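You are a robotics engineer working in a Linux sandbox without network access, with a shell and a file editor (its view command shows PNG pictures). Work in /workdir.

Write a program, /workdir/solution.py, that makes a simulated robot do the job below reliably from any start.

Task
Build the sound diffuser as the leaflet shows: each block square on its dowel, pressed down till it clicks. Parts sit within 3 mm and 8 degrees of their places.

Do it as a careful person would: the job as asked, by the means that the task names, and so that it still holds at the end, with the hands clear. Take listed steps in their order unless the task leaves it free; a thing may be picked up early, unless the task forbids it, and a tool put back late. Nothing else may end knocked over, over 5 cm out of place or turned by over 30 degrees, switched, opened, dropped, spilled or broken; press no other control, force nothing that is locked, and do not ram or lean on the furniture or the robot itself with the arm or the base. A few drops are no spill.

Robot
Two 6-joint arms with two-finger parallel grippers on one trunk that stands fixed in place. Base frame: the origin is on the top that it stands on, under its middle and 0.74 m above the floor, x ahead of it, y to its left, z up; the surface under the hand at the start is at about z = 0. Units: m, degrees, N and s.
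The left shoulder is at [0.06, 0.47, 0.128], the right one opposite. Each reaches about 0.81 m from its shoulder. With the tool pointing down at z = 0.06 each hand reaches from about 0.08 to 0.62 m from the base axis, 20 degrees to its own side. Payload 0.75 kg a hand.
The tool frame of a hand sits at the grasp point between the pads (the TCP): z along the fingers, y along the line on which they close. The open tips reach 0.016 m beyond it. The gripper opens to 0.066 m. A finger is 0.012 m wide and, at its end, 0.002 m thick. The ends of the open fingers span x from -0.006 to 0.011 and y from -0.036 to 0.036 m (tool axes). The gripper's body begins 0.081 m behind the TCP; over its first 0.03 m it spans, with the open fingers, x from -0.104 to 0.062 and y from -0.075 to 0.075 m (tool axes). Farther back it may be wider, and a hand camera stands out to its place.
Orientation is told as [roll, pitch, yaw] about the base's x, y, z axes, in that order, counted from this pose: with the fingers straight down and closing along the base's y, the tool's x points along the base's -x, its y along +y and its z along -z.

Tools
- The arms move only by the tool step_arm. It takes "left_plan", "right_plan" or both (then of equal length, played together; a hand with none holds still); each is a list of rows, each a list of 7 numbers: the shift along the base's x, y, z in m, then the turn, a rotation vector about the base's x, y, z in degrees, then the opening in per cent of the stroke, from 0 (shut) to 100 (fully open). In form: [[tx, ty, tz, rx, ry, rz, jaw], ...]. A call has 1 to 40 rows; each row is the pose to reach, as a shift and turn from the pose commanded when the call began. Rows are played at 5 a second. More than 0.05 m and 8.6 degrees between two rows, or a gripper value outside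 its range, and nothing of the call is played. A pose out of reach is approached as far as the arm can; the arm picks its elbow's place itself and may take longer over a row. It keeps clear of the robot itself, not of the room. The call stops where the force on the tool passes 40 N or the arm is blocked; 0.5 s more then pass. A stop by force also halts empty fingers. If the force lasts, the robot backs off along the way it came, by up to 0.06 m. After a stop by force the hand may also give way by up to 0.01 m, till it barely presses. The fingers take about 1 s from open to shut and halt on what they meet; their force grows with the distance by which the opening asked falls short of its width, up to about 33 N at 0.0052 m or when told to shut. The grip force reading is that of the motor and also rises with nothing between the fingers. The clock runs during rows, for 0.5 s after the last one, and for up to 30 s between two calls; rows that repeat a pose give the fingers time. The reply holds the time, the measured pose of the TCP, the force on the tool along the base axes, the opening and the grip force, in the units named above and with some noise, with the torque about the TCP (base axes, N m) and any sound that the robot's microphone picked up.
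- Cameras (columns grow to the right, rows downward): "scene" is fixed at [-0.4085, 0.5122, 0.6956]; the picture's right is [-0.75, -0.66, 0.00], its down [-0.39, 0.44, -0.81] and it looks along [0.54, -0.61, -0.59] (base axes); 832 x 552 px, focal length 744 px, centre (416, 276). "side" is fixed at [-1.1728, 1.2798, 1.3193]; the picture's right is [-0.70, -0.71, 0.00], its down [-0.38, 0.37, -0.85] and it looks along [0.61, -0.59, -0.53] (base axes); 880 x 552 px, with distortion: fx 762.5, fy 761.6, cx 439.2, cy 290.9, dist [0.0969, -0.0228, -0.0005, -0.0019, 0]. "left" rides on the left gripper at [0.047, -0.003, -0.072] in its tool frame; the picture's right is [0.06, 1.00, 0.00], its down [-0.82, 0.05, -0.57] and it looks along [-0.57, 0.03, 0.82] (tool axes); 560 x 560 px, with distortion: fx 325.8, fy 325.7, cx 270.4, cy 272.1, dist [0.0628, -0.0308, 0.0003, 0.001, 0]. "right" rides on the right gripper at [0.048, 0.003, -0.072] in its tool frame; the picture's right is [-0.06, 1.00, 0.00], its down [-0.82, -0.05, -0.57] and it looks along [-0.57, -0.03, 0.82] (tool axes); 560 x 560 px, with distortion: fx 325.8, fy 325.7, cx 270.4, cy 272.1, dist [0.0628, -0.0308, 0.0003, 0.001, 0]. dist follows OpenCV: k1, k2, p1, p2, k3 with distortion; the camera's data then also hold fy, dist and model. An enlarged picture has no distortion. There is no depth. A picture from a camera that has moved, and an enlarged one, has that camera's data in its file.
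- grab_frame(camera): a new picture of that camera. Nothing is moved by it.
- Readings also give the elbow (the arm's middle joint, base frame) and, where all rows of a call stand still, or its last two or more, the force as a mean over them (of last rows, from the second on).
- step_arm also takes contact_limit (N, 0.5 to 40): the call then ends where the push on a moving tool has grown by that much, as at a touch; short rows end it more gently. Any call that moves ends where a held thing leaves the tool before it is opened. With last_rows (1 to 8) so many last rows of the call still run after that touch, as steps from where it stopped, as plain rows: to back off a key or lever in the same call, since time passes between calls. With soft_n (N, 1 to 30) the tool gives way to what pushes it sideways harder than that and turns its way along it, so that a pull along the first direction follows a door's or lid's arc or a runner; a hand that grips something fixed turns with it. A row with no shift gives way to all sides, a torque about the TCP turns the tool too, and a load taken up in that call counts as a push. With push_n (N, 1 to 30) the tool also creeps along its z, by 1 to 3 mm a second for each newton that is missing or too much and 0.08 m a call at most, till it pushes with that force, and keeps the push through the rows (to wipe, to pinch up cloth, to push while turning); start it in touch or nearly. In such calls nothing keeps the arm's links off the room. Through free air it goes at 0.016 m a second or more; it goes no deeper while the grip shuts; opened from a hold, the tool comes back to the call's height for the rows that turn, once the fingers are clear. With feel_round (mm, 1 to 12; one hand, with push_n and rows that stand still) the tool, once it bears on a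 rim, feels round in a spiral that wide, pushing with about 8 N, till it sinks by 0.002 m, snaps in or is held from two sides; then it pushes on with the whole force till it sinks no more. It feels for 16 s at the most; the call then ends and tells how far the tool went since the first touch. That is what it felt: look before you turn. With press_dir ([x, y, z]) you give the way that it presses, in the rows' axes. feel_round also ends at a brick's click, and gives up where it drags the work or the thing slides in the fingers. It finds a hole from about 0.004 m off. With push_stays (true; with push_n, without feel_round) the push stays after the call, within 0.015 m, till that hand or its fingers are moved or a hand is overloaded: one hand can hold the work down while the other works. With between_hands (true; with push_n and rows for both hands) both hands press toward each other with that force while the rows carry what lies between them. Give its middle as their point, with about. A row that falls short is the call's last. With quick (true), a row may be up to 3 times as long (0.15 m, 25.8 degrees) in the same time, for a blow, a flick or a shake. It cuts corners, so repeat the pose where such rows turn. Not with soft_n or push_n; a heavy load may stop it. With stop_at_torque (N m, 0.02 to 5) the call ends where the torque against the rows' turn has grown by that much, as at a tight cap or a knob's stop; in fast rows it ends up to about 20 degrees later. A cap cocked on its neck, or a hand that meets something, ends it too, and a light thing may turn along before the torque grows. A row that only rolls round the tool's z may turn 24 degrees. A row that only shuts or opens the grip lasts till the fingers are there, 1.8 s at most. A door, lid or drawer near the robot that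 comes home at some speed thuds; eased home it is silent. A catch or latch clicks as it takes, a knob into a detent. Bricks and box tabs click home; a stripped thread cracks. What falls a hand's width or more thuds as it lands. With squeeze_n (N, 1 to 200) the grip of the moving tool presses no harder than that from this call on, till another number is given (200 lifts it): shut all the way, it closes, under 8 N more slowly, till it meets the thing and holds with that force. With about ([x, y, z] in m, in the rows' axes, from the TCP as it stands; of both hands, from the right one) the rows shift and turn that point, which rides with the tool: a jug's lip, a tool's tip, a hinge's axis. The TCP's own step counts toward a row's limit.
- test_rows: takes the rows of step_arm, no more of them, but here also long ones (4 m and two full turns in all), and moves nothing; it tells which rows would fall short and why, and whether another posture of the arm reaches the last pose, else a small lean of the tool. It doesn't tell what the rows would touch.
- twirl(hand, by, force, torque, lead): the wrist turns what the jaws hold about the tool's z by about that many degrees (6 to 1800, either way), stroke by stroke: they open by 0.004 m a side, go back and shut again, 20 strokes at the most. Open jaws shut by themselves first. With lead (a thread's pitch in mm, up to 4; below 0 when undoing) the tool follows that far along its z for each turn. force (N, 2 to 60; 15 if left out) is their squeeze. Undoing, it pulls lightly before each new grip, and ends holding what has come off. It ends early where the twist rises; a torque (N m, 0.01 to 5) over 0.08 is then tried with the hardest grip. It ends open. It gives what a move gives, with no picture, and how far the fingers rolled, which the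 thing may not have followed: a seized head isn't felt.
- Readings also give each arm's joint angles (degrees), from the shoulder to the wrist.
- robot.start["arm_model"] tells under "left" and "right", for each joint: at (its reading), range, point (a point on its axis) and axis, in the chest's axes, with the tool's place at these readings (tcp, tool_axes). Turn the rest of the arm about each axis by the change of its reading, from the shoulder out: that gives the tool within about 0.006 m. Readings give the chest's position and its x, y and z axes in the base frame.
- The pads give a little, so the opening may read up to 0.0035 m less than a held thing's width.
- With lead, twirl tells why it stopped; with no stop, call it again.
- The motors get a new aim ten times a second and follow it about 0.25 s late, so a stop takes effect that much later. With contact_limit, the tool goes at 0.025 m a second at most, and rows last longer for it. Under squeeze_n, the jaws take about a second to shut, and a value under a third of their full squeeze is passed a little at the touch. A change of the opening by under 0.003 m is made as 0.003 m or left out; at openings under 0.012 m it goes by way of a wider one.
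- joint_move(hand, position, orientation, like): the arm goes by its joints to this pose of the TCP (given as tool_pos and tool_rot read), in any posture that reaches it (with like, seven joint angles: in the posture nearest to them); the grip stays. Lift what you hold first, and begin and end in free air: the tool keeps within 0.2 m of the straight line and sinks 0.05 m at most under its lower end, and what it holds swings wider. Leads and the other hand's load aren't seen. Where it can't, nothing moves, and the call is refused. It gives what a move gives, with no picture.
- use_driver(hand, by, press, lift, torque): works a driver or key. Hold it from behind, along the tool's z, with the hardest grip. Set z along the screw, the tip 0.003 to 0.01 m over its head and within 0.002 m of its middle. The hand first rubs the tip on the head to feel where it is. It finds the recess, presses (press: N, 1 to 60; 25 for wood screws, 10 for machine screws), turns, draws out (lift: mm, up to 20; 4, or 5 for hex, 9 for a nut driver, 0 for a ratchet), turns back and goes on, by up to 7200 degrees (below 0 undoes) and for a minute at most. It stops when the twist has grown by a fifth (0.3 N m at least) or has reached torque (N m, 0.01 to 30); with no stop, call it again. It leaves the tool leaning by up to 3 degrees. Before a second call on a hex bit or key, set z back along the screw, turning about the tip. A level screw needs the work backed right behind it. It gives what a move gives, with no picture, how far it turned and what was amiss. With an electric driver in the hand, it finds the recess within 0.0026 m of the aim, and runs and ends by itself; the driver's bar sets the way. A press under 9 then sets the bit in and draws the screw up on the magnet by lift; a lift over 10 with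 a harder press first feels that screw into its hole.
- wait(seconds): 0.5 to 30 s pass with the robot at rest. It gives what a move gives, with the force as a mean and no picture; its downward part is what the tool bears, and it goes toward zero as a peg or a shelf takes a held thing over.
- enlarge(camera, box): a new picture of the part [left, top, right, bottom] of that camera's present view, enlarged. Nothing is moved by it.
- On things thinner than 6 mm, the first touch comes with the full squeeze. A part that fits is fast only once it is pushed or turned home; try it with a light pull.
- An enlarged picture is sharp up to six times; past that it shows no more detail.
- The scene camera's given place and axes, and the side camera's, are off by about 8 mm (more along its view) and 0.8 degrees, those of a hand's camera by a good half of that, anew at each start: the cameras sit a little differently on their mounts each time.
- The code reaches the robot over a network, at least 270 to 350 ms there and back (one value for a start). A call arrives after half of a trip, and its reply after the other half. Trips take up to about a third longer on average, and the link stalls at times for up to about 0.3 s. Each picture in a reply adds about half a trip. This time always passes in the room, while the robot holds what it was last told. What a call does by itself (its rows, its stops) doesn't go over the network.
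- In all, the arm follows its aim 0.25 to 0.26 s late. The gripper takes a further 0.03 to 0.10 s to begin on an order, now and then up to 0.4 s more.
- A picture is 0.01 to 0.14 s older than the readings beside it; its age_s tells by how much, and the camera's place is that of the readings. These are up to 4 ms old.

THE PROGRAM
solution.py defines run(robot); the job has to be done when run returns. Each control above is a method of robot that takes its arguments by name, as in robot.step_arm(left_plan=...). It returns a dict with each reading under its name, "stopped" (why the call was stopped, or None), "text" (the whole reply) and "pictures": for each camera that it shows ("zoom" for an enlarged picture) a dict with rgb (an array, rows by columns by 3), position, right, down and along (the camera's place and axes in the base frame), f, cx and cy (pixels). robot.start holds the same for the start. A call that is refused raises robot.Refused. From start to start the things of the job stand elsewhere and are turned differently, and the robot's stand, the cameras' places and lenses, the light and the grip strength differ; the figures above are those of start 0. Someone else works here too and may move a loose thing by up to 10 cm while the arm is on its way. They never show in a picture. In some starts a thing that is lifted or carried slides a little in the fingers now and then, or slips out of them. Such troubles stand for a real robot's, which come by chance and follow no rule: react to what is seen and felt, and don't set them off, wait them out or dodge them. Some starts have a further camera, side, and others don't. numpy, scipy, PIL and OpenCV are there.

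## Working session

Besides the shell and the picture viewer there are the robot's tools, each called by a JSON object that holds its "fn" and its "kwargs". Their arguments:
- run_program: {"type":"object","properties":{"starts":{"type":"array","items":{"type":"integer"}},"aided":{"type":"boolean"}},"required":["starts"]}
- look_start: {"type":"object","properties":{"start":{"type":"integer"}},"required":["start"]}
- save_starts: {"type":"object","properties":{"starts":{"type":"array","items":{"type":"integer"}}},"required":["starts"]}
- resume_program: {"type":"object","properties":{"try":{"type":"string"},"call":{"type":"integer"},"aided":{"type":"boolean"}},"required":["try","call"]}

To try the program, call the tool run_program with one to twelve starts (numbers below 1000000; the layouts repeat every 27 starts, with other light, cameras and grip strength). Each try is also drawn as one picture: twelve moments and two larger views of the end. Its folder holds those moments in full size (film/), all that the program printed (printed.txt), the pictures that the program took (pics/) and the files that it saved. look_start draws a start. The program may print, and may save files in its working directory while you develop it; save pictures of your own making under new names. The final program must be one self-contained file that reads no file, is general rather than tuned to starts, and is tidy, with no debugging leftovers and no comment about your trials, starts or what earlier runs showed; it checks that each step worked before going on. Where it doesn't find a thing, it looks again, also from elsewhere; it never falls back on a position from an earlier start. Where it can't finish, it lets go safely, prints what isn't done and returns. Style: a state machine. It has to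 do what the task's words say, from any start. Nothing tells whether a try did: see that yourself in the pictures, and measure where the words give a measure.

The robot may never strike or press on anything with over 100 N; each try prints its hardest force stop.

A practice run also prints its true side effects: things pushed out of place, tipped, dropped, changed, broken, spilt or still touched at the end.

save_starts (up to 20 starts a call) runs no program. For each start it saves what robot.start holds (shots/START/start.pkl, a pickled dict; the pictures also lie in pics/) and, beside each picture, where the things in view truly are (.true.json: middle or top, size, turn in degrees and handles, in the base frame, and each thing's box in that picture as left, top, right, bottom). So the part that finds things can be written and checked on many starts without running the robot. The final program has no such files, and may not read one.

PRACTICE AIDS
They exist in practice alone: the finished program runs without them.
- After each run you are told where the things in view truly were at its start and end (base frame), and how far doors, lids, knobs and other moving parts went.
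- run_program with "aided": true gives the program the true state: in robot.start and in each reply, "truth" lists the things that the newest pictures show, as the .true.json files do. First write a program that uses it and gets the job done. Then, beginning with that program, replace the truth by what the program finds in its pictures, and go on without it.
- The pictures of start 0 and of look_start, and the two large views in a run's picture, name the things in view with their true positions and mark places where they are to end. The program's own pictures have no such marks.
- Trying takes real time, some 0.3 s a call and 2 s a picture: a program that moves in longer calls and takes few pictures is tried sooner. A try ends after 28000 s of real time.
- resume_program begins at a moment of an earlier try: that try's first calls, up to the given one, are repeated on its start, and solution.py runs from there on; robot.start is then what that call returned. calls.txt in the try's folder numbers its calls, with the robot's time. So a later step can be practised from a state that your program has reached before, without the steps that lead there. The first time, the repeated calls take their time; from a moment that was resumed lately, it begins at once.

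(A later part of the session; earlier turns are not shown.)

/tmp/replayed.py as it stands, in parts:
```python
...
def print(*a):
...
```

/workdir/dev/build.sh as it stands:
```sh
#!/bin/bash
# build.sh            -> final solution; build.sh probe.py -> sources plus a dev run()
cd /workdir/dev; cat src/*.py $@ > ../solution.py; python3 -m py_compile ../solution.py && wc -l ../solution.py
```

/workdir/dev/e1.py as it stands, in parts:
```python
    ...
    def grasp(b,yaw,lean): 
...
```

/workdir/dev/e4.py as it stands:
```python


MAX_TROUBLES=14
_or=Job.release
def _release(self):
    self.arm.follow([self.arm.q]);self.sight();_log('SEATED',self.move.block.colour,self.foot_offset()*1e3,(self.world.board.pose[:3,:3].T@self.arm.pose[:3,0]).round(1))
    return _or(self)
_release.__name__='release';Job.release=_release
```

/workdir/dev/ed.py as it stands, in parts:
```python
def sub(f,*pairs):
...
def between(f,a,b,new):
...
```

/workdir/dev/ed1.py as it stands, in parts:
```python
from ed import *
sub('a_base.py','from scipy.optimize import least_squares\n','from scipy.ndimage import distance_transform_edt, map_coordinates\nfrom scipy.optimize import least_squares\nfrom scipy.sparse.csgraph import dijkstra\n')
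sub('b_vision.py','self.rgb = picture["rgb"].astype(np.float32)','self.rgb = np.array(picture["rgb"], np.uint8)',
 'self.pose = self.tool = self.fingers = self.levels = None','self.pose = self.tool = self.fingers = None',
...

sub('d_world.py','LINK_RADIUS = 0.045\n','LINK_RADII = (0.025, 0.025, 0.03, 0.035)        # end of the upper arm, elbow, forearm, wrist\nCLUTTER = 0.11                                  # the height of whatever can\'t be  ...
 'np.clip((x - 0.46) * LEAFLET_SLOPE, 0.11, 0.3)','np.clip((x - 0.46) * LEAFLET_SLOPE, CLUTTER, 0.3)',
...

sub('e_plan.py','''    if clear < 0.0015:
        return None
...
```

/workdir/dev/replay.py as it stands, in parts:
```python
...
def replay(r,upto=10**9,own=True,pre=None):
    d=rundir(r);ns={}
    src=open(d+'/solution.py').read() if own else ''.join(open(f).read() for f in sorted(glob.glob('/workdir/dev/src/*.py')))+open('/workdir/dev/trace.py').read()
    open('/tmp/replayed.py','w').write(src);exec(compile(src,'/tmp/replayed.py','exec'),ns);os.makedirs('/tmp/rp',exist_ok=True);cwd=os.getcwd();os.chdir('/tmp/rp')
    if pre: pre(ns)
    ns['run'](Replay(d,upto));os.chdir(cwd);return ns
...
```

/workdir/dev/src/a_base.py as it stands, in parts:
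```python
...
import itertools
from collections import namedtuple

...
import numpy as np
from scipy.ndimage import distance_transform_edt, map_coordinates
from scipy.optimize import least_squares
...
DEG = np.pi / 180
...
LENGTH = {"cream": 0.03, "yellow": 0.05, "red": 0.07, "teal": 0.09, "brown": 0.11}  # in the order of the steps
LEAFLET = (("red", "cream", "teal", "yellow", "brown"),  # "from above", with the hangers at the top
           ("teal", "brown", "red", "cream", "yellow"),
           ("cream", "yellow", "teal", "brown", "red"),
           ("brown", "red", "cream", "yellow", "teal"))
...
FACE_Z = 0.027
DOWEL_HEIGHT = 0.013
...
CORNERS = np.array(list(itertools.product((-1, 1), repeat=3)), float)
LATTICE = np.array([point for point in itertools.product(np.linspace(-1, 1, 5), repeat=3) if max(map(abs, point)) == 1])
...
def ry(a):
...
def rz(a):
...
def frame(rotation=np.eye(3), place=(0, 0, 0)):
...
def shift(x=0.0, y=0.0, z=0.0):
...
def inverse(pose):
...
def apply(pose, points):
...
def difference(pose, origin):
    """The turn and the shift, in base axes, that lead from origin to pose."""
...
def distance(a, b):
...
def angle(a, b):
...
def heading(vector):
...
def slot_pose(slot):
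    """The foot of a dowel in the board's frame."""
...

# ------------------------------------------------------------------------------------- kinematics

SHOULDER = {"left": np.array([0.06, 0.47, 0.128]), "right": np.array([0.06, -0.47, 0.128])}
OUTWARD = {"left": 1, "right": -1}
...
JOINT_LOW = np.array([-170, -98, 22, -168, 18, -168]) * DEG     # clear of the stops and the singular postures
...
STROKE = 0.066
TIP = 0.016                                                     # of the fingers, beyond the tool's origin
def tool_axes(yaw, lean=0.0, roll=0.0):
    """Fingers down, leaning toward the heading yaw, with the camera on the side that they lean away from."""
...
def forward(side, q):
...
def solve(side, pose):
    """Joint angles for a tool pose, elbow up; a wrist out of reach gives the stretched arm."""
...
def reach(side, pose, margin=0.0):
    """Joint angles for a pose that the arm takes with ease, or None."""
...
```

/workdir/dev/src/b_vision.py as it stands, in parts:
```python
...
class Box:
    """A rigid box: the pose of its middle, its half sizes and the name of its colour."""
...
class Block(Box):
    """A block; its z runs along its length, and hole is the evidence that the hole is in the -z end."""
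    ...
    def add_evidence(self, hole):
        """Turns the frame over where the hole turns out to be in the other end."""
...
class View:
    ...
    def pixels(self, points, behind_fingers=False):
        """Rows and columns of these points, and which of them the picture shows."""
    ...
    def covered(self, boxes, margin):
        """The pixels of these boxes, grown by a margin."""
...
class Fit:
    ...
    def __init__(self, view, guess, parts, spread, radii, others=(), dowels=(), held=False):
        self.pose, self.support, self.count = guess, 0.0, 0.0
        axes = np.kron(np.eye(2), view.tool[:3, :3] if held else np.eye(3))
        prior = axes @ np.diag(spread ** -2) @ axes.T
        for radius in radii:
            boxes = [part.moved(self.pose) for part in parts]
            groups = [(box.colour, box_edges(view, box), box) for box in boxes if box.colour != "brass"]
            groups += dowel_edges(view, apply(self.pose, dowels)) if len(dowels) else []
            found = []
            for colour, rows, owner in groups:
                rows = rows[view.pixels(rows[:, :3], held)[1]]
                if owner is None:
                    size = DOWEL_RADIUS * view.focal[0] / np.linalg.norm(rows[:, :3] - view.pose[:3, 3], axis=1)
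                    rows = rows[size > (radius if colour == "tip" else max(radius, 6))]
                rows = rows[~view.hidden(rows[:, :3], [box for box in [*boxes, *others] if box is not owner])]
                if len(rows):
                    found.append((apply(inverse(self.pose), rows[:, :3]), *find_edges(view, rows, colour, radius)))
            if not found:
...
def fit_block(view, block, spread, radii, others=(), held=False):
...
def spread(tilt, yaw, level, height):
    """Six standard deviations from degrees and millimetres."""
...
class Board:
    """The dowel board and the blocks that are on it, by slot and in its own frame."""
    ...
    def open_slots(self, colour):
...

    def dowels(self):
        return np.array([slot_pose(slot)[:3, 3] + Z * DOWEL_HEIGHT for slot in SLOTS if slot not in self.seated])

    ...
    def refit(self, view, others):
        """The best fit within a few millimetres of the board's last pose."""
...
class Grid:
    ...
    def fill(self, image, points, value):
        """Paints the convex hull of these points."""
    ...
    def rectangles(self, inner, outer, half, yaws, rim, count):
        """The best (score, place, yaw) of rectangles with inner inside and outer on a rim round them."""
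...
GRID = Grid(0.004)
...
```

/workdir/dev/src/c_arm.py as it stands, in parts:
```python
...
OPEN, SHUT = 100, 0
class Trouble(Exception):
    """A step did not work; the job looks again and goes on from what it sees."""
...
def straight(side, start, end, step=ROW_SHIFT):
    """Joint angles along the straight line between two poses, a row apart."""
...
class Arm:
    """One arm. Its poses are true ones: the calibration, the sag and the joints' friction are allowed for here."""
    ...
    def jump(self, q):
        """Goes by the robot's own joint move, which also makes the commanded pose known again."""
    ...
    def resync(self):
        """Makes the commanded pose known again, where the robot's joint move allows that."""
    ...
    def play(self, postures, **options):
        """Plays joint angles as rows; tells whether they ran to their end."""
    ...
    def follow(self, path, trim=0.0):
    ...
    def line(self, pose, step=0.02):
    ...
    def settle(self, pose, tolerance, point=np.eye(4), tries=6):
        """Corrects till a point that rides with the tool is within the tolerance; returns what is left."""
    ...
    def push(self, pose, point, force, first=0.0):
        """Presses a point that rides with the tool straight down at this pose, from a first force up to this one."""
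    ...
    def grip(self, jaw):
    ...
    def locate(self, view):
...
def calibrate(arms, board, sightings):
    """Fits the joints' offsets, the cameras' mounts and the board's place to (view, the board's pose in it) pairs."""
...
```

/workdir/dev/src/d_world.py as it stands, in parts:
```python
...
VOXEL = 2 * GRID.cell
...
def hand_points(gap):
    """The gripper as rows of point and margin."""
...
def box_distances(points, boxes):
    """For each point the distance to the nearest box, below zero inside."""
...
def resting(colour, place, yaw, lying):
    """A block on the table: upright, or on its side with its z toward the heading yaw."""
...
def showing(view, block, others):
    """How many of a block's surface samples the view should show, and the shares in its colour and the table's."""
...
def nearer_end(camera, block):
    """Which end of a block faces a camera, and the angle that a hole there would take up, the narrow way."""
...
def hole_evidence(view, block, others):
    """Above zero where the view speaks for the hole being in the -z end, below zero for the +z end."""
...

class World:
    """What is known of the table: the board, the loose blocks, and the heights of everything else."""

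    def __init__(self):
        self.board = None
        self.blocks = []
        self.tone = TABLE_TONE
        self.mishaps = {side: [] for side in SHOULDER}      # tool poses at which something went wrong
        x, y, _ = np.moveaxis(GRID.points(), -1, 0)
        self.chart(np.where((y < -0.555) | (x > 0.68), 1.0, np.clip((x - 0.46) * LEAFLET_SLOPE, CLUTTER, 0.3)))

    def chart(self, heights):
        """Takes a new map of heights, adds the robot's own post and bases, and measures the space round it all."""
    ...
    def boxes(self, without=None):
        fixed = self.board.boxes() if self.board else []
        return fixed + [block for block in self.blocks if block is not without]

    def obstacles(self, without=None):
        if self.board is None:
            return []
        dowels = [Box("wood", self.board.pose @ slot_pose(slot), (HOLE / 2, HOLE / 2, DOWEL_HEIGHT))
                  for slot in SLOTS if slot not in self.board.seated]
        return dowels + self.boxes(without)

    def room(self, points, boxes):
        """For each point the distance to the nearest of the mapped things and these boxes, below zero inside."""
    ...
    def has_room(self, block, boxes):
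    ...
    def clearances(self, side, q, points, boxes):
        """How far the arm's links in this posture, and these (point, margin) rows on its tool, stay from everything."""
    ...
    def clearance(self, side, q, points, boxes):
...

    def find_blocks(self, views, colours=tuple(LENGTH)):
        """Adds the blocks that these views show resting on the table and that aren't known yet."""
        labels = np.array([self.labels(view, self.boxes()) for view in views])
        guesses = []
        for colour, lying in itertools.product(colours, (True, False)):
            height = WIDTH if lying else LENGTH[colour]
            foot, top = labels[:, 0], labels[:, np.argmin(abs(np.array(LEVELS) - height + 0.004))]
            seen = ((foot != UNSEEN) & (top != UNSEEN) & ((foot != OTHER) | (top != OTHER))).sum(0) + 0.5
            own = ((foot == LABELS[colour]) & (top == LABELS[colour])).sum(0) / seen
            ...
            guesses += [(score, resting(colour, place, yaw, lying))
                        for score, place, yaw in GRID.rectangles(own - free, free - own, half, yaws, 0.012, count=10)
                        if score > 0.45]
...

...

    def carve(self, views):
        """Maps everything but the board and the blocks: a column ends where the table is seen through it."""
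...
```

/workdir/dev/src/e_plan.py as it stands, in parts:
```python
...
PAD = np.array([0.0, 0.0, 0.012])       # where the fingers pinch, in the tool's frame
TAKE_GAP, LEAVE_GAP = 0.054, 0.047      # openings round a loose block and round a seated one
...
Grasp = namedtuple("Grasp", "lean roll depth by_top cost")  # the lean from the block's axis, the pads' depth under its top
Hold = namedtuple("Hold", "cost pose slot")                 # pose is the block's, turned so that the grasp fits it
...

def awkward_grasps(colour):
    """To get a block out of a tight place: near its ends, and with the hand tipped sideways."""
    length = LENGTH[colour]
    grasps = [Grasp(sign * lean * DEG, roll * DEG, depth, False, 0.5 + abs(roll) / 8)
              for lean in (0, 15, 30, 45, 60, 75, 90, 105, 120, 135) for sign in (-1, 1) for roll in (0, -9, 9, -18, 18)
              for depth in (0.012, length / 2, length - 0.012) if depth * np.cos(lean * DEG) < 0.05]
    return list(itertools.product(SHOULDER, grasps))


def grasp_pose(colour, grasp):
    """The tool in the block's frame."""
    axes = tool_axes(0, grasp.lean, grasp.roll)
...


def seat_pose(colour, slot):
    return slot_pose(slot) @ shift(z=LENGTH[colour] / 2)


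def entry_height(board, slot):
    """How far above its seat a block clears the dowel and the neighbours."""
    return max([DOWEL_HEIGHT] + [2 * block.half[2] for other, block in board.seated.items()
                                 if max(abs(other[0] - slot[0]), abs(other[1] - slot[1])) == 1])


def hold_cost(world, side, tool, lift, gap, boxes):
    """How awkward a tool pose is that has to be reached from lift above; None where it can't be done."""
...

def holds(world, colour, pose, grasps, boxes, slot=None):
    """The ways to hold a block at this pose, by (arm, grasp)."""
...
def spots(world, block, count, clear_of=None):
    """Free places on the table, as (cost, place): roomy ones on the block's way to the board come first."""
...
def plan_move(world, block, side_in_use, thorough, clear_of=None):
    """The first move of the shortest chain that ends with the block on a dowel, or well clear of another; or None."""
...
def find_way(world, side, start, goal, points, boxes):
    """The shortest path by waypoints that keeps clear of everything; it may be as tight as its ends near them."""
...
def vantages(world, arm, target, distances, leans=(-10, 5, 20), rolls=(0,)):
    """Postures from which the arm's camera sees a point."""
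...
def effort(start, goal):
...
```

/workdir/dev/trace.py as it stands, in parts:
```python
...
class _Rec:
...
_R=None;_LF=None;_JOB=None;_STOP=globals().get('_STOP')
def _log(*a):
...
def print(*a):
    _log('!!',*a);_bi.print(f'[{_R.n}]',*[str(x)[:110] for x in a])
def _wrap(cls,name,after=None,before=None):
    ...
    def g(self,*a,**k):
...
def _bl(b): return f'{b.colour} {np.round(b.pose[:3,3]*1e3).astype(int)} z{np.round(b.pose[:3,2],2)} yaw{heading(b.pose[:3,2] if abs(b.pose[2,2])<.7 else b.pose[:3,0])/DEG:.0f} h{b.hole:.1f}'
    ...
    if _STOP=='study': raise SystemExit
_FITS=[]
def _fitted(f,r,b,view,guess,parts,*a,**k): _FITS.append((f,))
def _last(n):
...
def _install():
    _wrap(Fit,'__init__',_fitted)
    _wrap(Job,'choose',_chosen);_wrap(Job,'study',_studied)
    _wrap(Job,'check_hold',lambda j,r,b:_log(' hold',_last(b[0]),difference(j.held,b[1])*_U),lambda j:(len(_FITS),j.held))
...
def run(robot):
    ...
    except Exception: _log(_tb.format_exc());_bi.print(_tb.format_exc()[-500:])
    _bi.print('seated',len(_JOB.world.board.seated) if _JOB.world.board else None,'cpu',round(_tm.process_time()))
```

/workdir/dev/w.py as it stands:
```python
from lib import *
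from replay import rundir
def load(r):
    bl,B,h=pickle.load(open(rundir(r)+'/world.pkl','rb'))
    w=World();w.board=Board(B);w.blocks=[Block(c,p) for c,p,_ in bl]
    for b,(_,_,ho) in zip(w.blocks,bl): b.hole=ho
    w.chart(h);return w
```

```bash
cd /workdir/dev; cat > src/f_job.py <<'E'
# ---------------------------------------------------------------------------------------- the job

SURVEY = ((0.10, 0.03), (0.13, 0.22), (0.30, 0.26), (0.30, 0.46), (0.52, 0.46), (0.57, 0.29), (0.48, 0.08))  # x, y outward
IN_HAND = np.array([0.8 * DEG, 2 * DEG, 0.8 * DEG, 0.002, 0.001, 0.002])        # how far a held block may be off
AIMS = [radius * np.array([np.cos(2.4 * k), np.sin(2.4 * k)])                   # for the hole, in a widening spiral
        for k, radius in enumerate(0.0007 * np.sqrt(np.maximum(np.arange(16) - 1, 0)))]
PUSHES = (0, 18, 24, 30, 35)                                                    # N
SIGHTINGS = 8                                                                   # of the board, to calibrate an arm
MAX_TROUBLES, MAX_MOVES, LAST_TRIES = 60, 120, 4


def percent(gap):
    return 100 * gap / STROKE


class Job:
    """The state machine: each state is a method that returns the next one."""

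    def __init__(self, robot):
        self.robot = robot
        self.arms = {side: Arm(robot, side) for side in SHOULDER}
        self.arm = self.arms["left"]
        self.world = World()
        self.surveyed = False
        self.views = []         # of the survey or the search under way
        self.move = None        # the move under way
        self.held = None        # the pose of its block in the tool's frame, while that is in the fingers
        self.place = None       # where a trouble came up that hasn't been looked into yet
        self.troubles = self.moves = 0

    def run(self):
        faults = (Trouble, self.robot.Refused, np.linalg.LinAlgError)
        state = self.begin
        while state is not None and self.troubles < MAX_TROUBLES + LAST_TRIES:
            try:
                state = state()
            except faults as trouble:
                print(f"{state.__name__}: {trouble}")
                self.troubles += 1
                state = self.recover
        if self.held is not None:
            with contextlib.suppress(*faults):
                self.abandon()
        left = [f"{len(self.world.board.open_slots(colour))} {colour}" for colour in LENGTH if self.world.board.open_slots(colour)]
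        print(f"Not done: {', '.join(left)} blocks are still to be fitted." if left else "All blocks are pressed home.")

    # -------------------------------------------------------------------------------------- moving

    def tool_points(self):
        """The hand and what it holds, as rows of point and margin."""
        points = hand_points(self.arm.gap)
        if self.held is None:
            return points
        return np.vstack([points, np.pad(apply(self.held, LATTICE * self.move.block.half), ((0, 0), (0, 1)))])

    def obstacles(self):
        return self.world.obstacles(None if self.held is None else self.move.block)

    def height(self):
        """Of the lowest point of the hand and what it holds."""
        return apply(self.arm.pose, self.tool_points()[:, :3])[:, 2].min()

    def posture(self, tool):
        """Joint angles for a tool pose that the move under way needs."""
        arm, world = self.arm, self.world
        q = reach(arm.side, tool, -5 * DEG)
        if q is None or world.clearance(arm.side, q, hand_points(arm.gap), world.obstacles(self.move.block)) < -0.002:
            raise Trouble(f"the {arm.side} hand can't get to where the {self.move.block.colour} block needs it")
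        return q

    def travel(self, goal):
        self.arm.follow(find_way(self.world, self.arm.side, self.arm.q, goal, self.tool_points(), self.obstacles()))

    def rise(self):
        """Goes straight up till everything on the table is below, as far as the arm reaches and has room."""
        arm, points = self.arm, self.tool_points()
        least = np.minimum(self.world.clearances(arm.side, arm.q, points, []), 0.002) - 0.004

        def possible(q):
            return q[2] > JOINT_LOW[2] - 6 * DEG and q[4] > 4 * DEG and (self.world.clearances(arm.side, q, points, []) > least).all()

        path = straight(arm.side, arm.pose, shift(z=max(0.15 - self.height(), 0)) @ arm.pose, 0.012)
        arm.follow([arm.q, *itertools.takewhile(possible, path)])
        arm.resync()

    def parking(self, side):
        return solve(side, frame(tool_axes(0), (0.3, 0.44 * OUTWARD[side], 0.24)))

    def use(self, side):
        """Makes this the arm at work, with the other one out of the way."""
        if side != self.arm.side:
            self.travel(self.parking(self.arm.side))
            self.arm = self.arms[side]

    def tool_for(self, block_pose):
        return block_pose @ inverse(self.held)

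    def over_seat(self, height, aside=(0, 0)):
        """The tool pose that has the held block this far above its seat."""
        board, end = self.world.board.pose, self.move.end
        quarter = round(heading(board[:3, :3].T @ end.pose[:3, 0]) / (np.pi / 2))
        return self.tool_for(board @ seat_pose(self.move.block.colour, end.slot) @ frame(rz(quarter * np.pi / 2), (*aside, height)))

    def foot(self):
        return self.held @ shift(z=-self.move.block.half[2])

    def foot_offset(self):
        """Where the held block's hole is, from the foot of its dowel."""
        return (inverse(self.world.board.pose @ slot_pose(self.move.end.slot)) @ self.arm.pose @ self.foot())[:3, 3]

    def feel_way(self, level, aside, tolerance):
        """Lowers the block lightly past a level at which it may catch, aiming anew till it gets by."""
        arm, drift = self.arm, np.zeros(2)
        for aim in aside + AIMS:
            arm.line(self.over_seat(level + 0.003, aim - drift), 0.008)
            self.sight()
            arm.settle(self.over_seat(level + 0.002, aim - drift), tolerance, self.foot(), 3)
            arm.line(self.over_seat(level - 0.009, aim - drift), 0.003)
            offset = self.foot_offset()
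            if offset[2] < level - 0.0045:
                return
            drift = np.clip(drift + 0.4 * (offset[:2] - aim), -0.002, 0.002)
        raise Trouble(f"the {self.move.block.colour} block doesn't go down")

    def bear_down(self, tool, point):
        """Presses harder step by step, till there is a click."""
        for first, force in zip(PUSHES, PUSHES[1:]):
            if not self.arm.clicked:
                self.arm.push(tool, point, force, first)

    def let_go(self, gap):
        """Opens the fingers and lifts them off the block."""
        self.arm.grip(percent(gap))
        self.held = None
        self.arm.line(shift(z=self.move.grasp.depth + 0.024) @ self.arm.pose, 0.012)

    def abandon(self):
        """Lowers the held block till it rests on something, and leaves it there."""
        arm = self.arm
        arm.play(straight(arm.side, arm.pose, shift(z=-self.height()) @ arm.pose, 0.005), contact_limit=8)
        self.let_go(TAKE_GAP)

    # ------------------------------------------------------------------------------------- looking

    def look(self):
        view = self.arm.view(self.world.tone)
        self.world.tone = view.table
        return view

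    def look_from(self, postures):
        """A view from the first of these postures that the arm gets to; None if there is none."""
        for q in postures[:5]:
            with contextlib.suppress(NoWay):
                self.travel(q)
                return self.look()
        return None

    def look_at(self, target, distances, unlike=(), leans=(-10, 5, 20)):
        """A view of a point from a handy place, away from where the given views were taken."""
        def cost(q):
            eye = forward(self.arm.side, q) @ self.arm.mount
            return effort(self.arm.q, q) - 25 * min([0.15, *(distance(eye, view.pose) for view in unlike)])

        return self.look_from(sorted(vantages(self.world, self.arm, target, distances, leans), key=cost))

    def collect(self, targets, distances=(0.27, 0.32)):
        """Adds a view of each of these points to the views."""
        for target in targets:
            view = self.look_at(np.array(target), distances, self.views[-4:])
            self.views += [view] if view else []

    def sweep(self):
        """Views of the table's half on the side of the arm at work."""
        self.collect([(x, y * OUTWARD[self.arm.side], 0.02) for x, y in SURVEY])

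    def find_board(self, radius, turn):
        """Looks for the board this far round its last pose; returns the view and the fit."""
        board, tried = self.world.board, []
        for aside in (0 * X, -0.08 * X, 0.08 * X, 0.12 * Y, -0.12 * Y):
            view = self.look_at(board.pose[:3, 3] + aside, (0.36,), tried, leans=(5, 20, 35))
            if view:
                tried.append(view)
                fit = board.search(view, radius, turn, self.world.blocks)
                if fit.support > 0.6 and fit.count > 90:
                    return view, fit
        raise Trouble("can't find the board")

    def check_board(self, view):
        """Corrects the board's pose by a view; tells whether the view showed it where it was expected."""
        fit = self.world.board.refit(view, self.world.blocks)
        if fit.support > 0.5 and fit.count > 20:
            self.world.board.pose = fit.pose
        return self.world.board.pose is fit.pose

    def relocate(self, view, block):
        """Corrects a loose block's pose, and which end has the hole, by a close view."""
        others = self.world.boxes(block)
        fit = max((fit_block(view, block, spread(0.7, 5, 4, 2), radii, others) for radii in ((8, 4, 2), (24, 12, 6, 3, 2))),
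                  key=lambda fit: fit.support)
        if fit.support < 0.55 or fit.count < 12:
            raise Trouble(f"the {block.colour} block isn't where it was")
        block.pose, block.hole = fit.pose, min(block.hole, 2)
        block.add_evidence(2 * hole_evidence(view, block, others))

    def check_grip(self):
        if not self.arm.holds():
            raise Trouble(f"the {self.move.block.colour} block has left the fingers")

    def check_hold(self, *other_guesses):
        """Measures how the block sits in the fingers; returns the view, or None if that doesn't show it."""
        self.check_grip()
        view, block = self.look(), self.move.block
        others = self.world.boxes(block)

        def fit_from(pose, radii):
            return fit_block(view, Block(block.colour, pose), IN_HAND, radii, others, held=True)

        best = max((fit_from(view.tool @ held, (6, 3, 2)) for held in (self.held, *other_guesses)), key=lambda fit: fit.support)
        if best.support < 0.7:
            for turn, slide in itertools.product((0, -6, 6, -14, 14, -26, 26), (0, 0.004, 0.009, -0.004)):
                slipped = shift(z=-slide) @ view.tool @ frame(ry(turn * DEG), PAD) @ shift(*-PAD) @ self.held
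                fit = fit_from(slipped, (12, 6, 3, 2))
                best = fit if fit.support > best.support + 0.08 else best
        if best.support > 0.5:
            self.held = inverse(view.tool) @ best.pose
        block.pose = view.tool @ self.held
        return view if best.support > 0.5 else None

    def sight(self):
        """Measures the held block and the board in one picture."""
        view = self.check_hold()
        if view is None:
            raise Trouble(f"can't see how the {self.move.block.colour} block sits in the fingers")
        if not self.check_board(view):
            raise Trouble("the board isn't where it was")
        self.posture(self.over_seat(0.004))

    # ---------------------------------------------------------------------------- states: the start

    def begin(self):
        for side, arm in self.arms.items():
            arm.jump(self.parking(side))
        return self.study

    def study(self):
        """Each arm finds the board, calibrates itself on it, and looks over its half of the table."""
        world = self.world = World()
        sightings, self.views = [], []
        for side in sorted(self.arms, key=lambda side: side != self.arm.side):
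            self.use(side)
            view, fit = self.find_board(0.2, np.pi / 2)
            world.board.pose = fit.pose
            postures = vantages(world, self.arm, fit.pose[:3, 3], (0.25, 0.32, 0.4), (-5, 10, 25, 40), (-25, 0, 25))
            tried, wanted = [], len(sightings) + SIGHTINGS
            while view and len(tried) < 2 * SIGHTINGS:
                tried.append(self.arm.q)
                self.views.append(view)
                if fit.support > 0.6 and fit.count > 60:
                    sightings.append((view, inverse(view.pose) @ fit.pose))
                    misfits = calibrate(self.arms, world.board, sightings)
                if len(sightings) == wanted:
                    break
                postures.sort(key=lambda q: 0.3 * effort(self.arm.q, q) - min(effort(q, old) for old in tried))
                view = self.look_from(postures)
                fit = view and world.board.search(view, 0.06, 10 * DEG)
            if len(sightings) < wanted or np.sort(misfits)[-3] > 12:
                raise Trouble(f"the {side} arm's views of the board are too few or don't agree")
            self.sweep()
        return self.survey

    def survey(self):
        """Finds the blocks in those views and maps everything else."""
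        world = self.world
        for view in self.views:
            self.arms[view.side].locate(view)
        world.find_blocks(self.views)
        world.carve(self.views)
        self.surveyed, self.views = True, []
        self.place = world.board.pose[:3, 3] if world.missing() else None
        return self.choose

    # ------------------------------------------------------------------------- states: one move

    def choose(self):
        """Takes up the leaflet's first step that isn't done, with the block that is easiest to get."""
        world = self.world
        colours = [colour for colour in LENGTH if world.board.open_slots(colour)]
        if not colours or self.troubles >= MAX_TROUBLES or self.moves >= MAX_MOVES:
            return self.finish
        if self.place is not None:
            return self.search
        blocks = [block for block in world.blocks if block.colour == colours[0]]
        blocks.sort(key=lambda block: (block.failures, block.pose[2, 2] < 0.9, distance(block.pose, self.arm.pose)))
        options = [(block, thorough, None) for thorough in (False, True) for block in blocks]
        crowding = [(other, True, block) for block in blocks for other in world.blocks if 0 < distance(other.pose, block.pose) < 0.16]
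        for block, thorough, clear_of in options + sorted(crowding, key=lambda option: distance(option[0].pose, option[2].pose)):
            self.move = plan_move(world, block, self.arm.side, thorough, clear_of)
            if self.move:
                return self.approach if block.hole >= 1 or abs(block.pose[2, 2]) > 0.7 else self.peek
        raise Trouble(f"no way to take a {colours[0]} block" if blocks else f"no {colours[0]} block in sight")

    def peek(self):
        """Looks at an end of a lying block, to learn which one has the hole."""
        block = self.move.block
        self.use(self.move.side)

        def cost(q):
            eye = forward(self.arm.side, q) @ self.arm.mount
            end, size = nearer_end(eye, block)
            sight_line = np.linspace(apply(block.pose, Z * end * block.half[2]), eye[:3, 3], 20)
            screened = box_distances(sight_line, self.world.boxes(block)).min() < 0.008
            return effort(self.arm.q, q) - 300 * min(size, 0.03) + 20 * screened

        view = self.look_from(sorted(vantages(self.world, self.arm, block.pose[:3, 3], (0.18, 0.24), (10, 22, 34)), key=cost))
        block.hole = max(block.hole, 1)
        if view:
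            self.relocate(view, block)
            block.hole = max(block.hole, 1)
        return self.choose

    def approach(self):
        """Looks at the block from just short of the grasp; after a failure, from elsewhere."""
        world, (block, side, grasp, start, _) = self.world, self.move
        self.use(side)
        self.arm.resync()
        self.arm.jaw = percent(TAKE_GAP)
        tool = start.pose @ grasp_pose(block.colour, grasp)
        stands = [reach(side, shift(z=up) @ tool @ shift(z=-back)) for up in (0.015, 0.035, 0.06) for back in (0.065, 0.045)]
        stands = [q for q in stands if q is not None and world.clearance(side, q, hand_points(TAKE_GAP), world.obstacles()) > 0.006]
        view = self.look_from(stands if block.failures % 3 < 2 else []) or self.look_at(block.pose[:3, 3], (0.16, 0.2, 0.26))
        if view is None:
            raise Trouble(f"no view of the {block.colour} block")
        before = block.pose
        self.relocate(view, block)
        if world.forget([view]):
            raise Trouble("a block has been moved")
        if distance(block.pose, before) > 0.008 or angle(block.pose, before) > 10 * DEG:
            self.moves += 1
            return self.choose
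        self.move = self.move._replace(start=start._replace(pose=block.pose @ inverse(before) @ start.pose))
        return self.take

    def take(self):
        arm, (block, _, grasp, start, end) = self.arm, self.move
        self.moves += 1
        relative = grasp_pose(block.colour, grasp)
        tool = start.pose @ relative
        self.travel(self.posture(shift(z=0.038) @ tool))
        arm.line(tool, 0.012)
        if arm.settle(tool, 0.0013, tries=3) > 0.004:
            raise Trouble("something is in the fingers' way")
        arm.grip(SHUT)
        if not arm.holds():
            raise Trouble(f"missed the {block.colour} block")
        as_it_lay = inverse(arm.pose) @ start.pose
        square = frame(tool_axes(0, grasp.lean).T, as_it_lay[:3, 3] * [1, 0, 1])
        self.held = frame(ry(difference(as_it_lay, square)[1]) @ square[:3, :3], square[:3, 3])
        arm.clicked = False
        arm.line(shift(z=0.035) @ tool, 0.012)
        self.check_hold(as_it_lay)
        return self.set_down if end.slot is None else self.line_up

    def set_down(self):
        """Rests the block on the table, the way that the next grasp needs."""
        arm, block, end = self.arm, self.move.block, self.move.end
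        self.travel(self.posture(shift(z=0.025) @ self.tool_for(end.pose)))
        self.check_hold()
        tool = self.tool_for(end.pose)
        self.posture(tool)
        arm.line(shift(z=0.005) @ tool, 0.01)
        arm.line(shift(z=-0.0015) @ tool, 0.003)
        self.check_grip()
        block.pose = frame(end.pose[:3, :3], (*(arm.pose @ self.held)[:2, 3], end.pose[2, 3]))
        self.let_go(TAKE_GAP + 0.006)
        return self.choose

    def line_up(self):
        """Brings the block over its dowel."""
        self.travel(self.posture(self.over_seat(entry_height(self.world.board, self.move.end.slot) + 0.012)))
        self.sight()
        return self.enter

    def enter(self):
        """Lowers the block in between its neighbours, past the top of each and shying away from them."""
        around = self.world.board.neighbours(self.move.end.slot)
        for level in sorted(set(around.values()), reverse=True):
            crowd = np.array([(0, 0), *(way for way, height in around.items() if height >= level)])
            self.feel_way(level, -0.0015 * (crowd.max(0) + crowd.min(0)), 0.001)
        return self.insert

    def insert(self):
        """Gets the dowel into the hole."""
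        self.feel_way(DOWEL_HEIGHT, np.zeros(2), 0.0007)
        return self.press

    def press(self):
        self.bear_down(self.over_seat(0), self.foot())
        return self.release

    def release(self):
        """Lets go of a block that is on its dowel: lifted now, it might take the board along."""
        self.move.block.pose = self.arm.pose @ self.held
        if self.arm.clicked:
            self.world.seat(self.move.block, self.move.end.slot)
        self.held = None
        self.arm.follow([self.arm.q])
        self.let_go(LEAVE_GAP)
        return self.choose if self.arm.clicked else self.tamp

    def tamp(self):
        """Presses a block that hasn't clicked yet with the shut fingertips."""
        arm, world, block, slot = self.arm, self.world, self.move.block, self.move.end.slot
        top, tip = apply(world.board.pose @ slot_pose(slot), Z * LENGTH[block.colour]), shift(0.011, 0, TIP)
        tools = [frame(tool_axes(yaw * DEG, lean * DEG), top) @ inverse(tip) for yaw in range(0, 360, 30) for lean in (5, 15, 28)]
        costs = [hold_cost(world, arm.side, tool, 0.04, 0, world.obstacles(block)) for tool in tools]
        tool = min(zip(costs, tools), key=lambda pair: np.inf if pair[0] is None else pair[0])[1]
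        arm.grip(SHUT)
        self.travel(self.posture(shift(z=0.03) @ tool))
        arm.settle(shift(z=0.018) @ tool, 0.0015, tip, 3)
        arm.line(tool, 0.003)
        self.bear_down(tool, tip)
        home = arm.clicked or abs((arm.pose @ tip)[2, 3] - top[2]) < 0.0015
        if home:
            world.seat(block, slot)
        arm.line(shift(z=0.04) @ tool, 0.012)
        arm.grip(percent(TAKE_GAP))
        if not home:
            raise Trouble(f"the {block.colour} block doesn't click")
        return self.choose

    # ---------------------------------------------------------------------------- states: troubles

    def recover(self):
        """Notes what went wrong and gets the hand clear."""
        arm, world, move = self.arm, self.world, self.move
        if self.held is not None and arm.clicked and move.end.slot is not None:
            return self.release
        self.place = arm.pose[:3, 3]
        if move:
            move.block.failures += 1
            hold = move.start if self.held is None else move.end
            world.mishaps[move.side].append(hold.pose @ grasp_pose(move.block.colour, move.grasp))
            self.place = move.block.pose[:3, 3] if self.held is None else self.place
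        if self.held is not None and not arm.holds():
            world.blocks.remove(move.block)
            self.held = None
        if self.held is None:
            arm.grip(max(arm.jaw, percent(LEAVE_GAP)))
        self.rise()
        if not self.surveyed:
            return self.begin if self.troubles < MAX_TROUBLES else None
        return self.choose if self.held is None else self.put_back

    def put_back(self):
        """Rests the held block on the table, on whichever face is easiest."""
        arm, world, (block, _, _, start, _) = self.arm, self.world, self.move
        self.check_hold()
        boxes, ends = world.obstacles(block), []
        for cost, place in [(0, start.pose[:3, 3]), *spots(world, block, 8)]:
            for yaw, lying in itertools.product(np.arange(0, 360, 30) * DEG, (False, True)):
                rested = resting(block.colour, place, yaw, lying)
                for quarter in range(4 if lying else 1) if world.has_room(rested, boxes) else ():
                    pose = rested.pose @ frame(rz(quarter * np.pi / 2))
                    awkward = hold_cost(world, arm.side, self.tool_for(pose), 0.04, TAKE_GAP, boxes)
                    if awkward is not None:
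                        ends.append(Hold(cost + awkward + lying, pose, None))
        if not ends:
            raise Trouble(f"no room to put the {block.colour} block down")
        self.move = self.move._replace(end=min(ends, key=lambda end: end.cost))
        return self.set_down

    def search(self):
        """Looks round the place of the trouble, and then all over the table, till everything is accounted for."""
        world, suspect = self.world, self.move and self.move.block
        place, self.place, self.views, self.move = (*self.place[:2], 0.03), None, [], None
        view, fit = self.find_board(0.11, 30 * DEG)
        world.board.pose = fit.pose
        self.check_board(view)
        self.collect([place] * 4, (0.24, 0.3))
        world.forget(self.views, suspect)
        for side in (None, *sorted(self.arms, key=lambda side: side != self.arm.side)):
            if side:
                self.use(side)
                self.sweep()
                world.forget(self.views)
            world.find_blocks(self.views)
            world.find_fallen(self.views)
            if not world.missing():
                break
        self.views = []
        return self.choose

    def finish(self):
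        self.move = None
        self.travel(self.parking(self.arm.side))
        return None


def run(robot):
    Job(robot).run()
E
cat > ed2.py <<'E'
from ed import *
sub('b_vision.py','''    def dowels(self):''','''    def neighbours(self, slot):
        """The heights of the blocks round a slot, by their direction."""
        return {(column - slot[1], slot[0] - row): LENGTH[block.colour] for (row, column), block in self.seated.items()
                if max(abs(row - slot[0]), abs(column - slot[1])) == 1}

    def dowels(self):''')
between('e_plan.py','def seat_pose(','def hold_cost(','''def entry_height(board, slot):
    """How far above its seat a block clears the dowel and the neighbours."""
    return max([DOWEL_HEIGHT, *board.neighbours(slot).values()])


''')
sub('a_base.py','''

# ------------------------------------------------------------------------------------- kinematics''','''

def seat_pose(colour, slot):
    """The middle of a block that is pressed home, in the board's frame."""
    return slot_pose(slot) @ shift(z=LENGTH[colour] / 2)


# ------------------------------------------------------------------------------------- kinematics''')
between('e_plan.py','def awkward_grasps(','def grasp_pose(','''def awkward_grasps(colour):
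    """To get a block out of a tight place: near its ends, and with the hand tipped sideways."""
    length, hand, block = LENGTH[colour], hand_points(TAKE_GAP), Block(colour, np.eye(4))
    grasps = [Grasp(sign * lean * DEG, roll * DEG, depth, False, 0.5 + abs(roll) / 8)
              for lean in (0, 15, 30, 45, 60, 75, 90, 105, 120, 135) for sign in (-1, 1) for roll in (0, -9, 9, -18, 18)
              for depth in (0.012, length / 2, length - 0.012)]
    return [(side, grasp) for grasp in grasps for side in SHOULDER
            if (box_distances(apply(grasp_pose(colour, grasp), hand[:, :3]), [block]) > hand[:, 3]).all()]


''')
sub('d_world.py','        self.board = None\n','        self.board = Board(shift(0.3, 0, FACE_Z))           # where to look for it first\n',
'''        fixed = self.board.boxes() if self.board else []
        return fixed + [block''','''        return self.board.boxes() + [block''',
'''        if self.board is None:
            return []
''','',
'def find_blocks(self, views, colours=tuple(LENGTH)):','def find_blocks(self, views):',
'itertools.product(colours, (True, False))','itertools.product(set(self.missing()), (True, False))',
'GRID.rectangles(own - free, free - own, half, yaws, 0.012, count=10)','GRID.rectangles(own - free, free - own, half, yaws, 0.012, 10)')
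between('d_world.py','        found = []\n        for score, block in guesses:','    def carve(','''        self.admit([(score + merit, block) for score, block in guesses if (merit := self.confirm(block, views)) > 0.5], views)

    def find_fallen(self, views):
        """Adds the missing blocks that have come to rest on something else, at any angle."""
        for colour in set(self.missing()):
            blocks = [box for box in self.boxes() if box.colour in LENGTH]
            votes = [np.select([view.masks[colour] & ~view.covered([box for box in blocks if box.colour == colour], 0.002),
                                view.masks["table"], view.covered(blocks, 0.002)], [1, -3, -0.3], -1.5) for view in views]
            guesses = likely_poses(views, votes, Block(colour, np.eye(4)).half)
            found = [Block(colour, pose) for pose in guesses]
            for block in found:
                self.confirm(block, views, spread(8, 8, 6, 6), (16, 8, 4, 2))
            self.admit([(merit, block) for block in found if (merit := self.confirm(block, views)) > 0.6], views)

    def confirm(self, block, views, doubt=spread(0.3, 8, 5, 1.5), radii=(8, 4, 2)):
        """Fits a guess to the views that show it best; returns how well it agrees with them."""
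        others = self.boxes(block)
        ranked = []
        for view in views:
            count, own, _ = showing(view, block, others)
            if count >= 9:
                ranked.append((count * own / distance(view.pose, block.pose), view))
        merits = []
        for _, view in sorted(ranked, key=lambda pair: -pair[0])[:3][::-1]:
            fit = fit_block(view, block, doubt, radii, others)
            merits.append(fit.support * min(fit.count / 12, 1))
            if merits[-1] > 0.5:
                block.pose = fit.pose
        return float(np.mean(sorted(merits)[-2:])) if merits else 0.0

    def admit(self, found, views):
        """Takes over the best of these (merit, block) pairs, as far as they are missing and fit in."""
        for _, block in sorted(found, key=lambda pair: -pair[0]):
            core = apply(block.pose, LATTICE * (block.half - 0.007))
            if block.colour in self.missing() and core[:, 2].min() > 0 and box_distances(core, self.boxes()).min() > 0:
                self.blocks.append(block)
                block.add_evidence(sum(hole_evidence(view, block, self.boxes(block)) for view in views))

    def forget(self, views, suspect=None):
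        """Drops the loose blocks that these views show to be gone, and a suspect that they don't confirm."""
        gone = []
        for block in self.blocks:
            shares = [showing(view, block, self.boxes(block)) for view in views if distance(view.pose, block.pose) < 0.45]
            tables = [table for count, _, table in shares if count >= 9]
            if tables and np.median(tables) > 0.4 or block is suspect and self.confirm(block, views) < 0.7:
                gone.append(block)
        self.blocks = [block for block in self.blocks if block not in gone]
        return gone

    def missing(self):
        """The colours of the blocks that aren't accounted for."""
        known = Counter(block.colour for block in [*self.blocks, *self.board.seated.values()])
        return sorted(Counter(itertools.chain(*LEAFLET)) - known)

    def seat(self, block, slot):
        self.blocks = [other for other in self.blocks if other is not block]
        self.board.seated[slot] = Box(block.colour, seat_pose(block.colour, slot), block.half)

''')
sub('d_world.py','itertools.product(set(self.missing()), (True','itertools.product(self.missing(), (True','for colour in set(self.missing()):','for colour in self.missing():',
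'''class World:''','''def likely_poses(views, votes, half):
    """Poses of a box whose points gather the most votes; votes has an image for each view."""
    def tally(points):
        return sum(image[index] * shown for image, (index, shown) in zip(votes, (view.pixels(points) for view in views)))

    places = np.array([GRID.points(z)[::2, ::2] for z in np.arange(0.02, 0.16, VOXEL)])
    scores = gaussian_filter(np.array([tally(layer) for layer in places]), 1)
    body = np.array(list(itertools.product((-0.85, 0, 0.85), repeat=3))) * half
    random, poses = np.random.default_rng(0), []
    for _ in range(5):
        seed = places.reshape(-1, 3)[scores.argmax()]
        scores[np.linalg.norm(places - seed, axis=3) < 0.04] = -np.inf
        turns, middles = Rotation.random(20, random), np.tile(seed, (20, 1))
        for size in (3, 1, 0.6, 0.35, 0.2, 0.1):
            parents = np.arange(800) % 20
            turns = Rotation.from_rotvec(random.normal(0, 0.4 * size, (800, 3))) * turns[parents]
            middles = middles[parents] + random.normal(0, 0.009 * min(size, 1), (800, 3))
            best = np.argsort(-tally(body @ turns.as_matrix().transpose(0, 2, 1) + middles[:, None]).sum(1))[:20]
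            turns, middles = turns[best], middles[best]
        poses += [frame(turns[k].as_matrix(), middles[k]) for k in (0, 4, 9, 19)]
    return poses


class World:''')
sub('a_base.py','import namedtuple','import Counter, namedtuple','distance_transform_edt, map','distance_transform_edt, gaussian_filter, map')
E
python3 ed2.py; python3 --version; python3 -c "import scipy,numpy;print(scipy.__version__,numpy.__version__)"; grep -n "add_evidence\|GRID.fill" src/*.py
```

```text
Python 3.13.15
1.16.1 2.3.5
src/b_vision.py:30:    def add_evidence(self, hole):
src/d_world.py:211:                block.add_evidence(sum(hole_evidence(view, block, self.boxes(block)) for view in views))
src/d_world.py:246:            GRID.fill(heights, apply(box.pose, CORNERS * (box.half + 0.008)), 0)
src/e_plan.py:82:        GRID.fill(taken, box.corners(), 1)
src/f_job.py:203:        block.add_evidence(2 * hole_evidence(view, block, others))
```

```bash
cd /workdir/dev; cat > ed3.py <<'E'
from ed import *
between('d_world.py','    def admit(','    def forget(','''    def admit(self, found, views):
        """Takes over the best of these (merit, block) pairs, as far as they are missing and fit in."""
        known = len(self.blocks)
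        for _, block in sorted(found, key=lambda pair: -pair[0]):
            core = apply(block.pose, LATTICE * (block.half - 0.007))
            if block.colour in self.missing() and core[:, 2].min() > 0 and box_distances(core, self.boxes()).min() > 0:
                self.blocks.append(block)
        for block in self.blocks[known:]:
            block.add_evidence(sum(hole_evidence(view, block, self.boxes(block)) for view in views))
            GRID.fill(self.heights, apply(block.pose, CORNERS * (block.half + 0.008)), 0)
        if len(self.blocks) > known:
            self.chart(self.heights)

''')
sub('f_job.py',
'MAX_TROUBLES, MAX_MOVES, LAST_TRIES = 60, 120, 4\n','PATIENCE = 48                                                                   # steps and troubles spent on one block\n',
'        self.troubles = self.moves = 0\n','        self.tries = 0          # since the last block went home\n',
'self.troubles < MAX_TROUBLES + LAST_TRIES','self.tries < PATIENCE + 8',
'self.troubles += 1','self.tries += 1',
'''        if not colours or self.troubles >= MAX_TROUBLES or self.moves >= MAX_MOVES:
            return self.finish
''','''        if not colours or self.tries >= PATIENCE:
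            return self.finish
        self.tries += 1
''',
'''            self.moves += 1
            return self.choose''','            return self.choose',
'        self.moves += 1\n','',
'return self.begin if self.troubles < MAX_TROUBLES else None','return self.begin if self.tries < 6 else self.finish',
'''        for side, arm in self.arms.items():
            arm.jump(self.parking(side))
        return self.study''','''        for self.arm in self.arms.values():
            self.arm.resync()
            self.travel(self.parking(self.arm.side))
        return self.study''',
'''returns the view and the fit."""''','''returns the view that shows it, or None."""''',
'''                    return view, fit
        raise Trouble("can't find the board")''','''                    board.pose = fit.pose
                    return view
        return None''',
'''            view, fit = self.find_board(0.2, np.pi / 2)
            world.board.pose = fit.pose
            postures = vantages(world, self.arm, fit.pose[:3, 3],''','''            view = self.find_board(0.2, np.pi / 2)
            postures = vantages(world, self.arm, world.board.pose[:3, 3],''',
'''                self.views.append(view)
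                if fit.support''','''                self.views.append(view)
                fit = world.board.search(view, 0.06, 10 * DEG)
                if fit.support''',
'''                fit = view and world.board.search(view, 0.06, 10 * DEG)
''','',
'''        view, fit = self.find_board(0.11, 30 * DEG)
        world.board.pose = fit.pose
        self.check_board(view)
''','''        view = self.find_board(0.11, 30 * DEG)
        if view:
            self.check_board(view)
''',
'''        self.feel_way(DOWEL_HEIGHT,''','''        self.arm.clicked = False
        self.feel_way(DOWEL_HEIGHT,''',
'            self.world.seat(self.move.block, self.move.end.slot)\n','            self.note_seated()\n',
'            world.seat(block, slot)\n','            self.note_seated()\n',
'''    def let_go(self, gap):''','''    def note_seated(self):
        self.world.seat(self.move.block, self.move.end.slot)
        self.tries = 0

    def let_go(self, gap):''')
sub('/workdir/dev/trace.py',"_wrap(Job,'study',_studied)","_wrap(Job,'survey',_studied);_wrap(Job,'search',_searched,lambda j:list(j.world.blocks));_wrap(Job,'tamp',lambda j,r,b:_log('TAMPED',j.arm.clicked))\n    _wrap(Board,'search',lambda B,f,b,v,*a:_log(' search',v.side,f'{f.support:.2f}/{f.count}',f.pose[:3,3]*1e3,heading(f.pose[:3,0])/DEG))\n    _c=calibrate\n    def cal(*a):\n        m=_c(*a)\n        if len(m)%8==0: _log('misfit',m)\n        return m\n    globals()['calibrate']=cal",
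"_FITS=[]\n","def _searched(j,r,b): _log('SEARCHED missing',j.world.missing(),'new',[_bl(x) for x in j.world.blocks if x not in b],'gone',[_bl(x) for x in b if x not in j.world.blocks])\n_FITS=[]\n",
"print('seated',len(_JOB.world.board.seated) if _JOB.world.board else None,","print('seated',len(_JOB.world.board.seated),",
"_bi.print(f'[{_R.n}]',*[str(x)[:110] for x in a])","_bi.print(f'[{_R.n}]',*[str(x)[:70] for x in a])")
open('e4.py','w').write('''

_op=Job.press
def _press(self):
    r=_op(self)
    if self.arm.clicked:
        self.arm.follow([self.arm.q]);held,B=self.held,self.world.board.pose
        with contextlib.suppress(Trouble):
            self.sight();_log('SEATED',self.move.block.colour,self.foot_offset()*1e3,(self.world.board.pose[:3,:3].T@self.arm.pose[:3,0]).round(1))
        self.held,self.world.board.pose=held,B
    return r
_press.__name__='press';Job.press=_press
''')
E
python3 ed3.py; cat > t18.py <<'E'
from sv import *
from bv import board_views
rng=np.random.default_rng(0)
for r in ('019_start0','019_start2','019_start3','019_start7','019_start14','015_start16'):
    w,views=survey(r);true=w.board.pose;o=[];t=time.time()
    for v in views[:8]+views[15:23]:
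        B=Board(shift(.3,0,FACE_Z));f=B.search(v,.2,np.pi/2);ok=distance(f.pose,true)<.006 and angle(f.pose,true)<2*DEG
        B=Board(shift(*rng.uniform(-.04,.04,2))@true@frame(rz(rng.uniform(-.12,.12))));g=B.search(v,.06,10*DEG);ok2=distance(g.pose,true)<.006 and angle(g.pose,true)<2*DEG
        o.append(f'{f.support*100:.0f}{"" if ok else "X"}/{g.support*100:.0f}{"" if ok2 else "X"}')
    print(r,' '.join(o),round(time.time()-t))
E
python3 t18.py 2>&1 | grep -v -e '^\[' -e seated
```

```text
019_start0 95/95 91/91 96/96 93/93 75/77 93/93 91/91 100/100 94/94 92/93 90/90 89/89 92/93 85/85 82/82 96/96 11
019_start2 96/96 85/85 98/98 98/98 93/90 79/80 97/97 83/84 91/91 91/91 98/98 93/93 84/84 95/95 94/94 91/91 10
019_start3 96/96 81/81 95/95 98/98 89/90 73/72 93/93 97/97 85/86 88/88 98/98 95/95 76/76 93/93 93/93 93/93 10
019_start7 87/87 84/84 97/97 78/78 94/94 95/95 93/93 95/95 94/94 97/97 78/79 96/96 93/93 99/99 98/98 87/87 11
019_start14 87/87 90/90 89/89 95/95 91/92 98/98 97/97 87/87 70/70 97/97 76/76 94/94 90/90 68/69 90/91 93/93 11
015_start16 94/95 74/74 95/95 98/98 90/90 99/99 90/91 93/93 86/86 82/82 98/98 94/94 95/95 82/82 99/99 93/93 11
```

```bash
cd /workdir/dev; sed -i 's/w.chart(h);return w/h=h.copy();h[abs(h-.3)<1e-3]=.11;w.chart(h);return w/' w.py; (python3 t8.py 019_start0 019_start2 019_start3 > /tmp/a.txt &  python3 t8.py 019_start7 019_start14 015_start16 > /tmp/b.txt; wait); cat /tmp/a.txt /tmp/b.txt; ./build.sh trace.py e4.py
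```

```text
   STUCK [('teal', array([ 0.48, -0.01,  0.02]))]
moves 39 seated 19 time 68
   STUCK [('red', array([ 0.11, -0.34,  0.02]))]
moves 38 seated 19 time 70
   STUCK [('brown', array([ 0.49, -0.06,  0.02]))]
moves 38 seated 19 time 72
moves 39 seated 20 time 56
moves 39 seated 20 time 79
moves 38 seated 20 time 59
1789 ../solution.py
```

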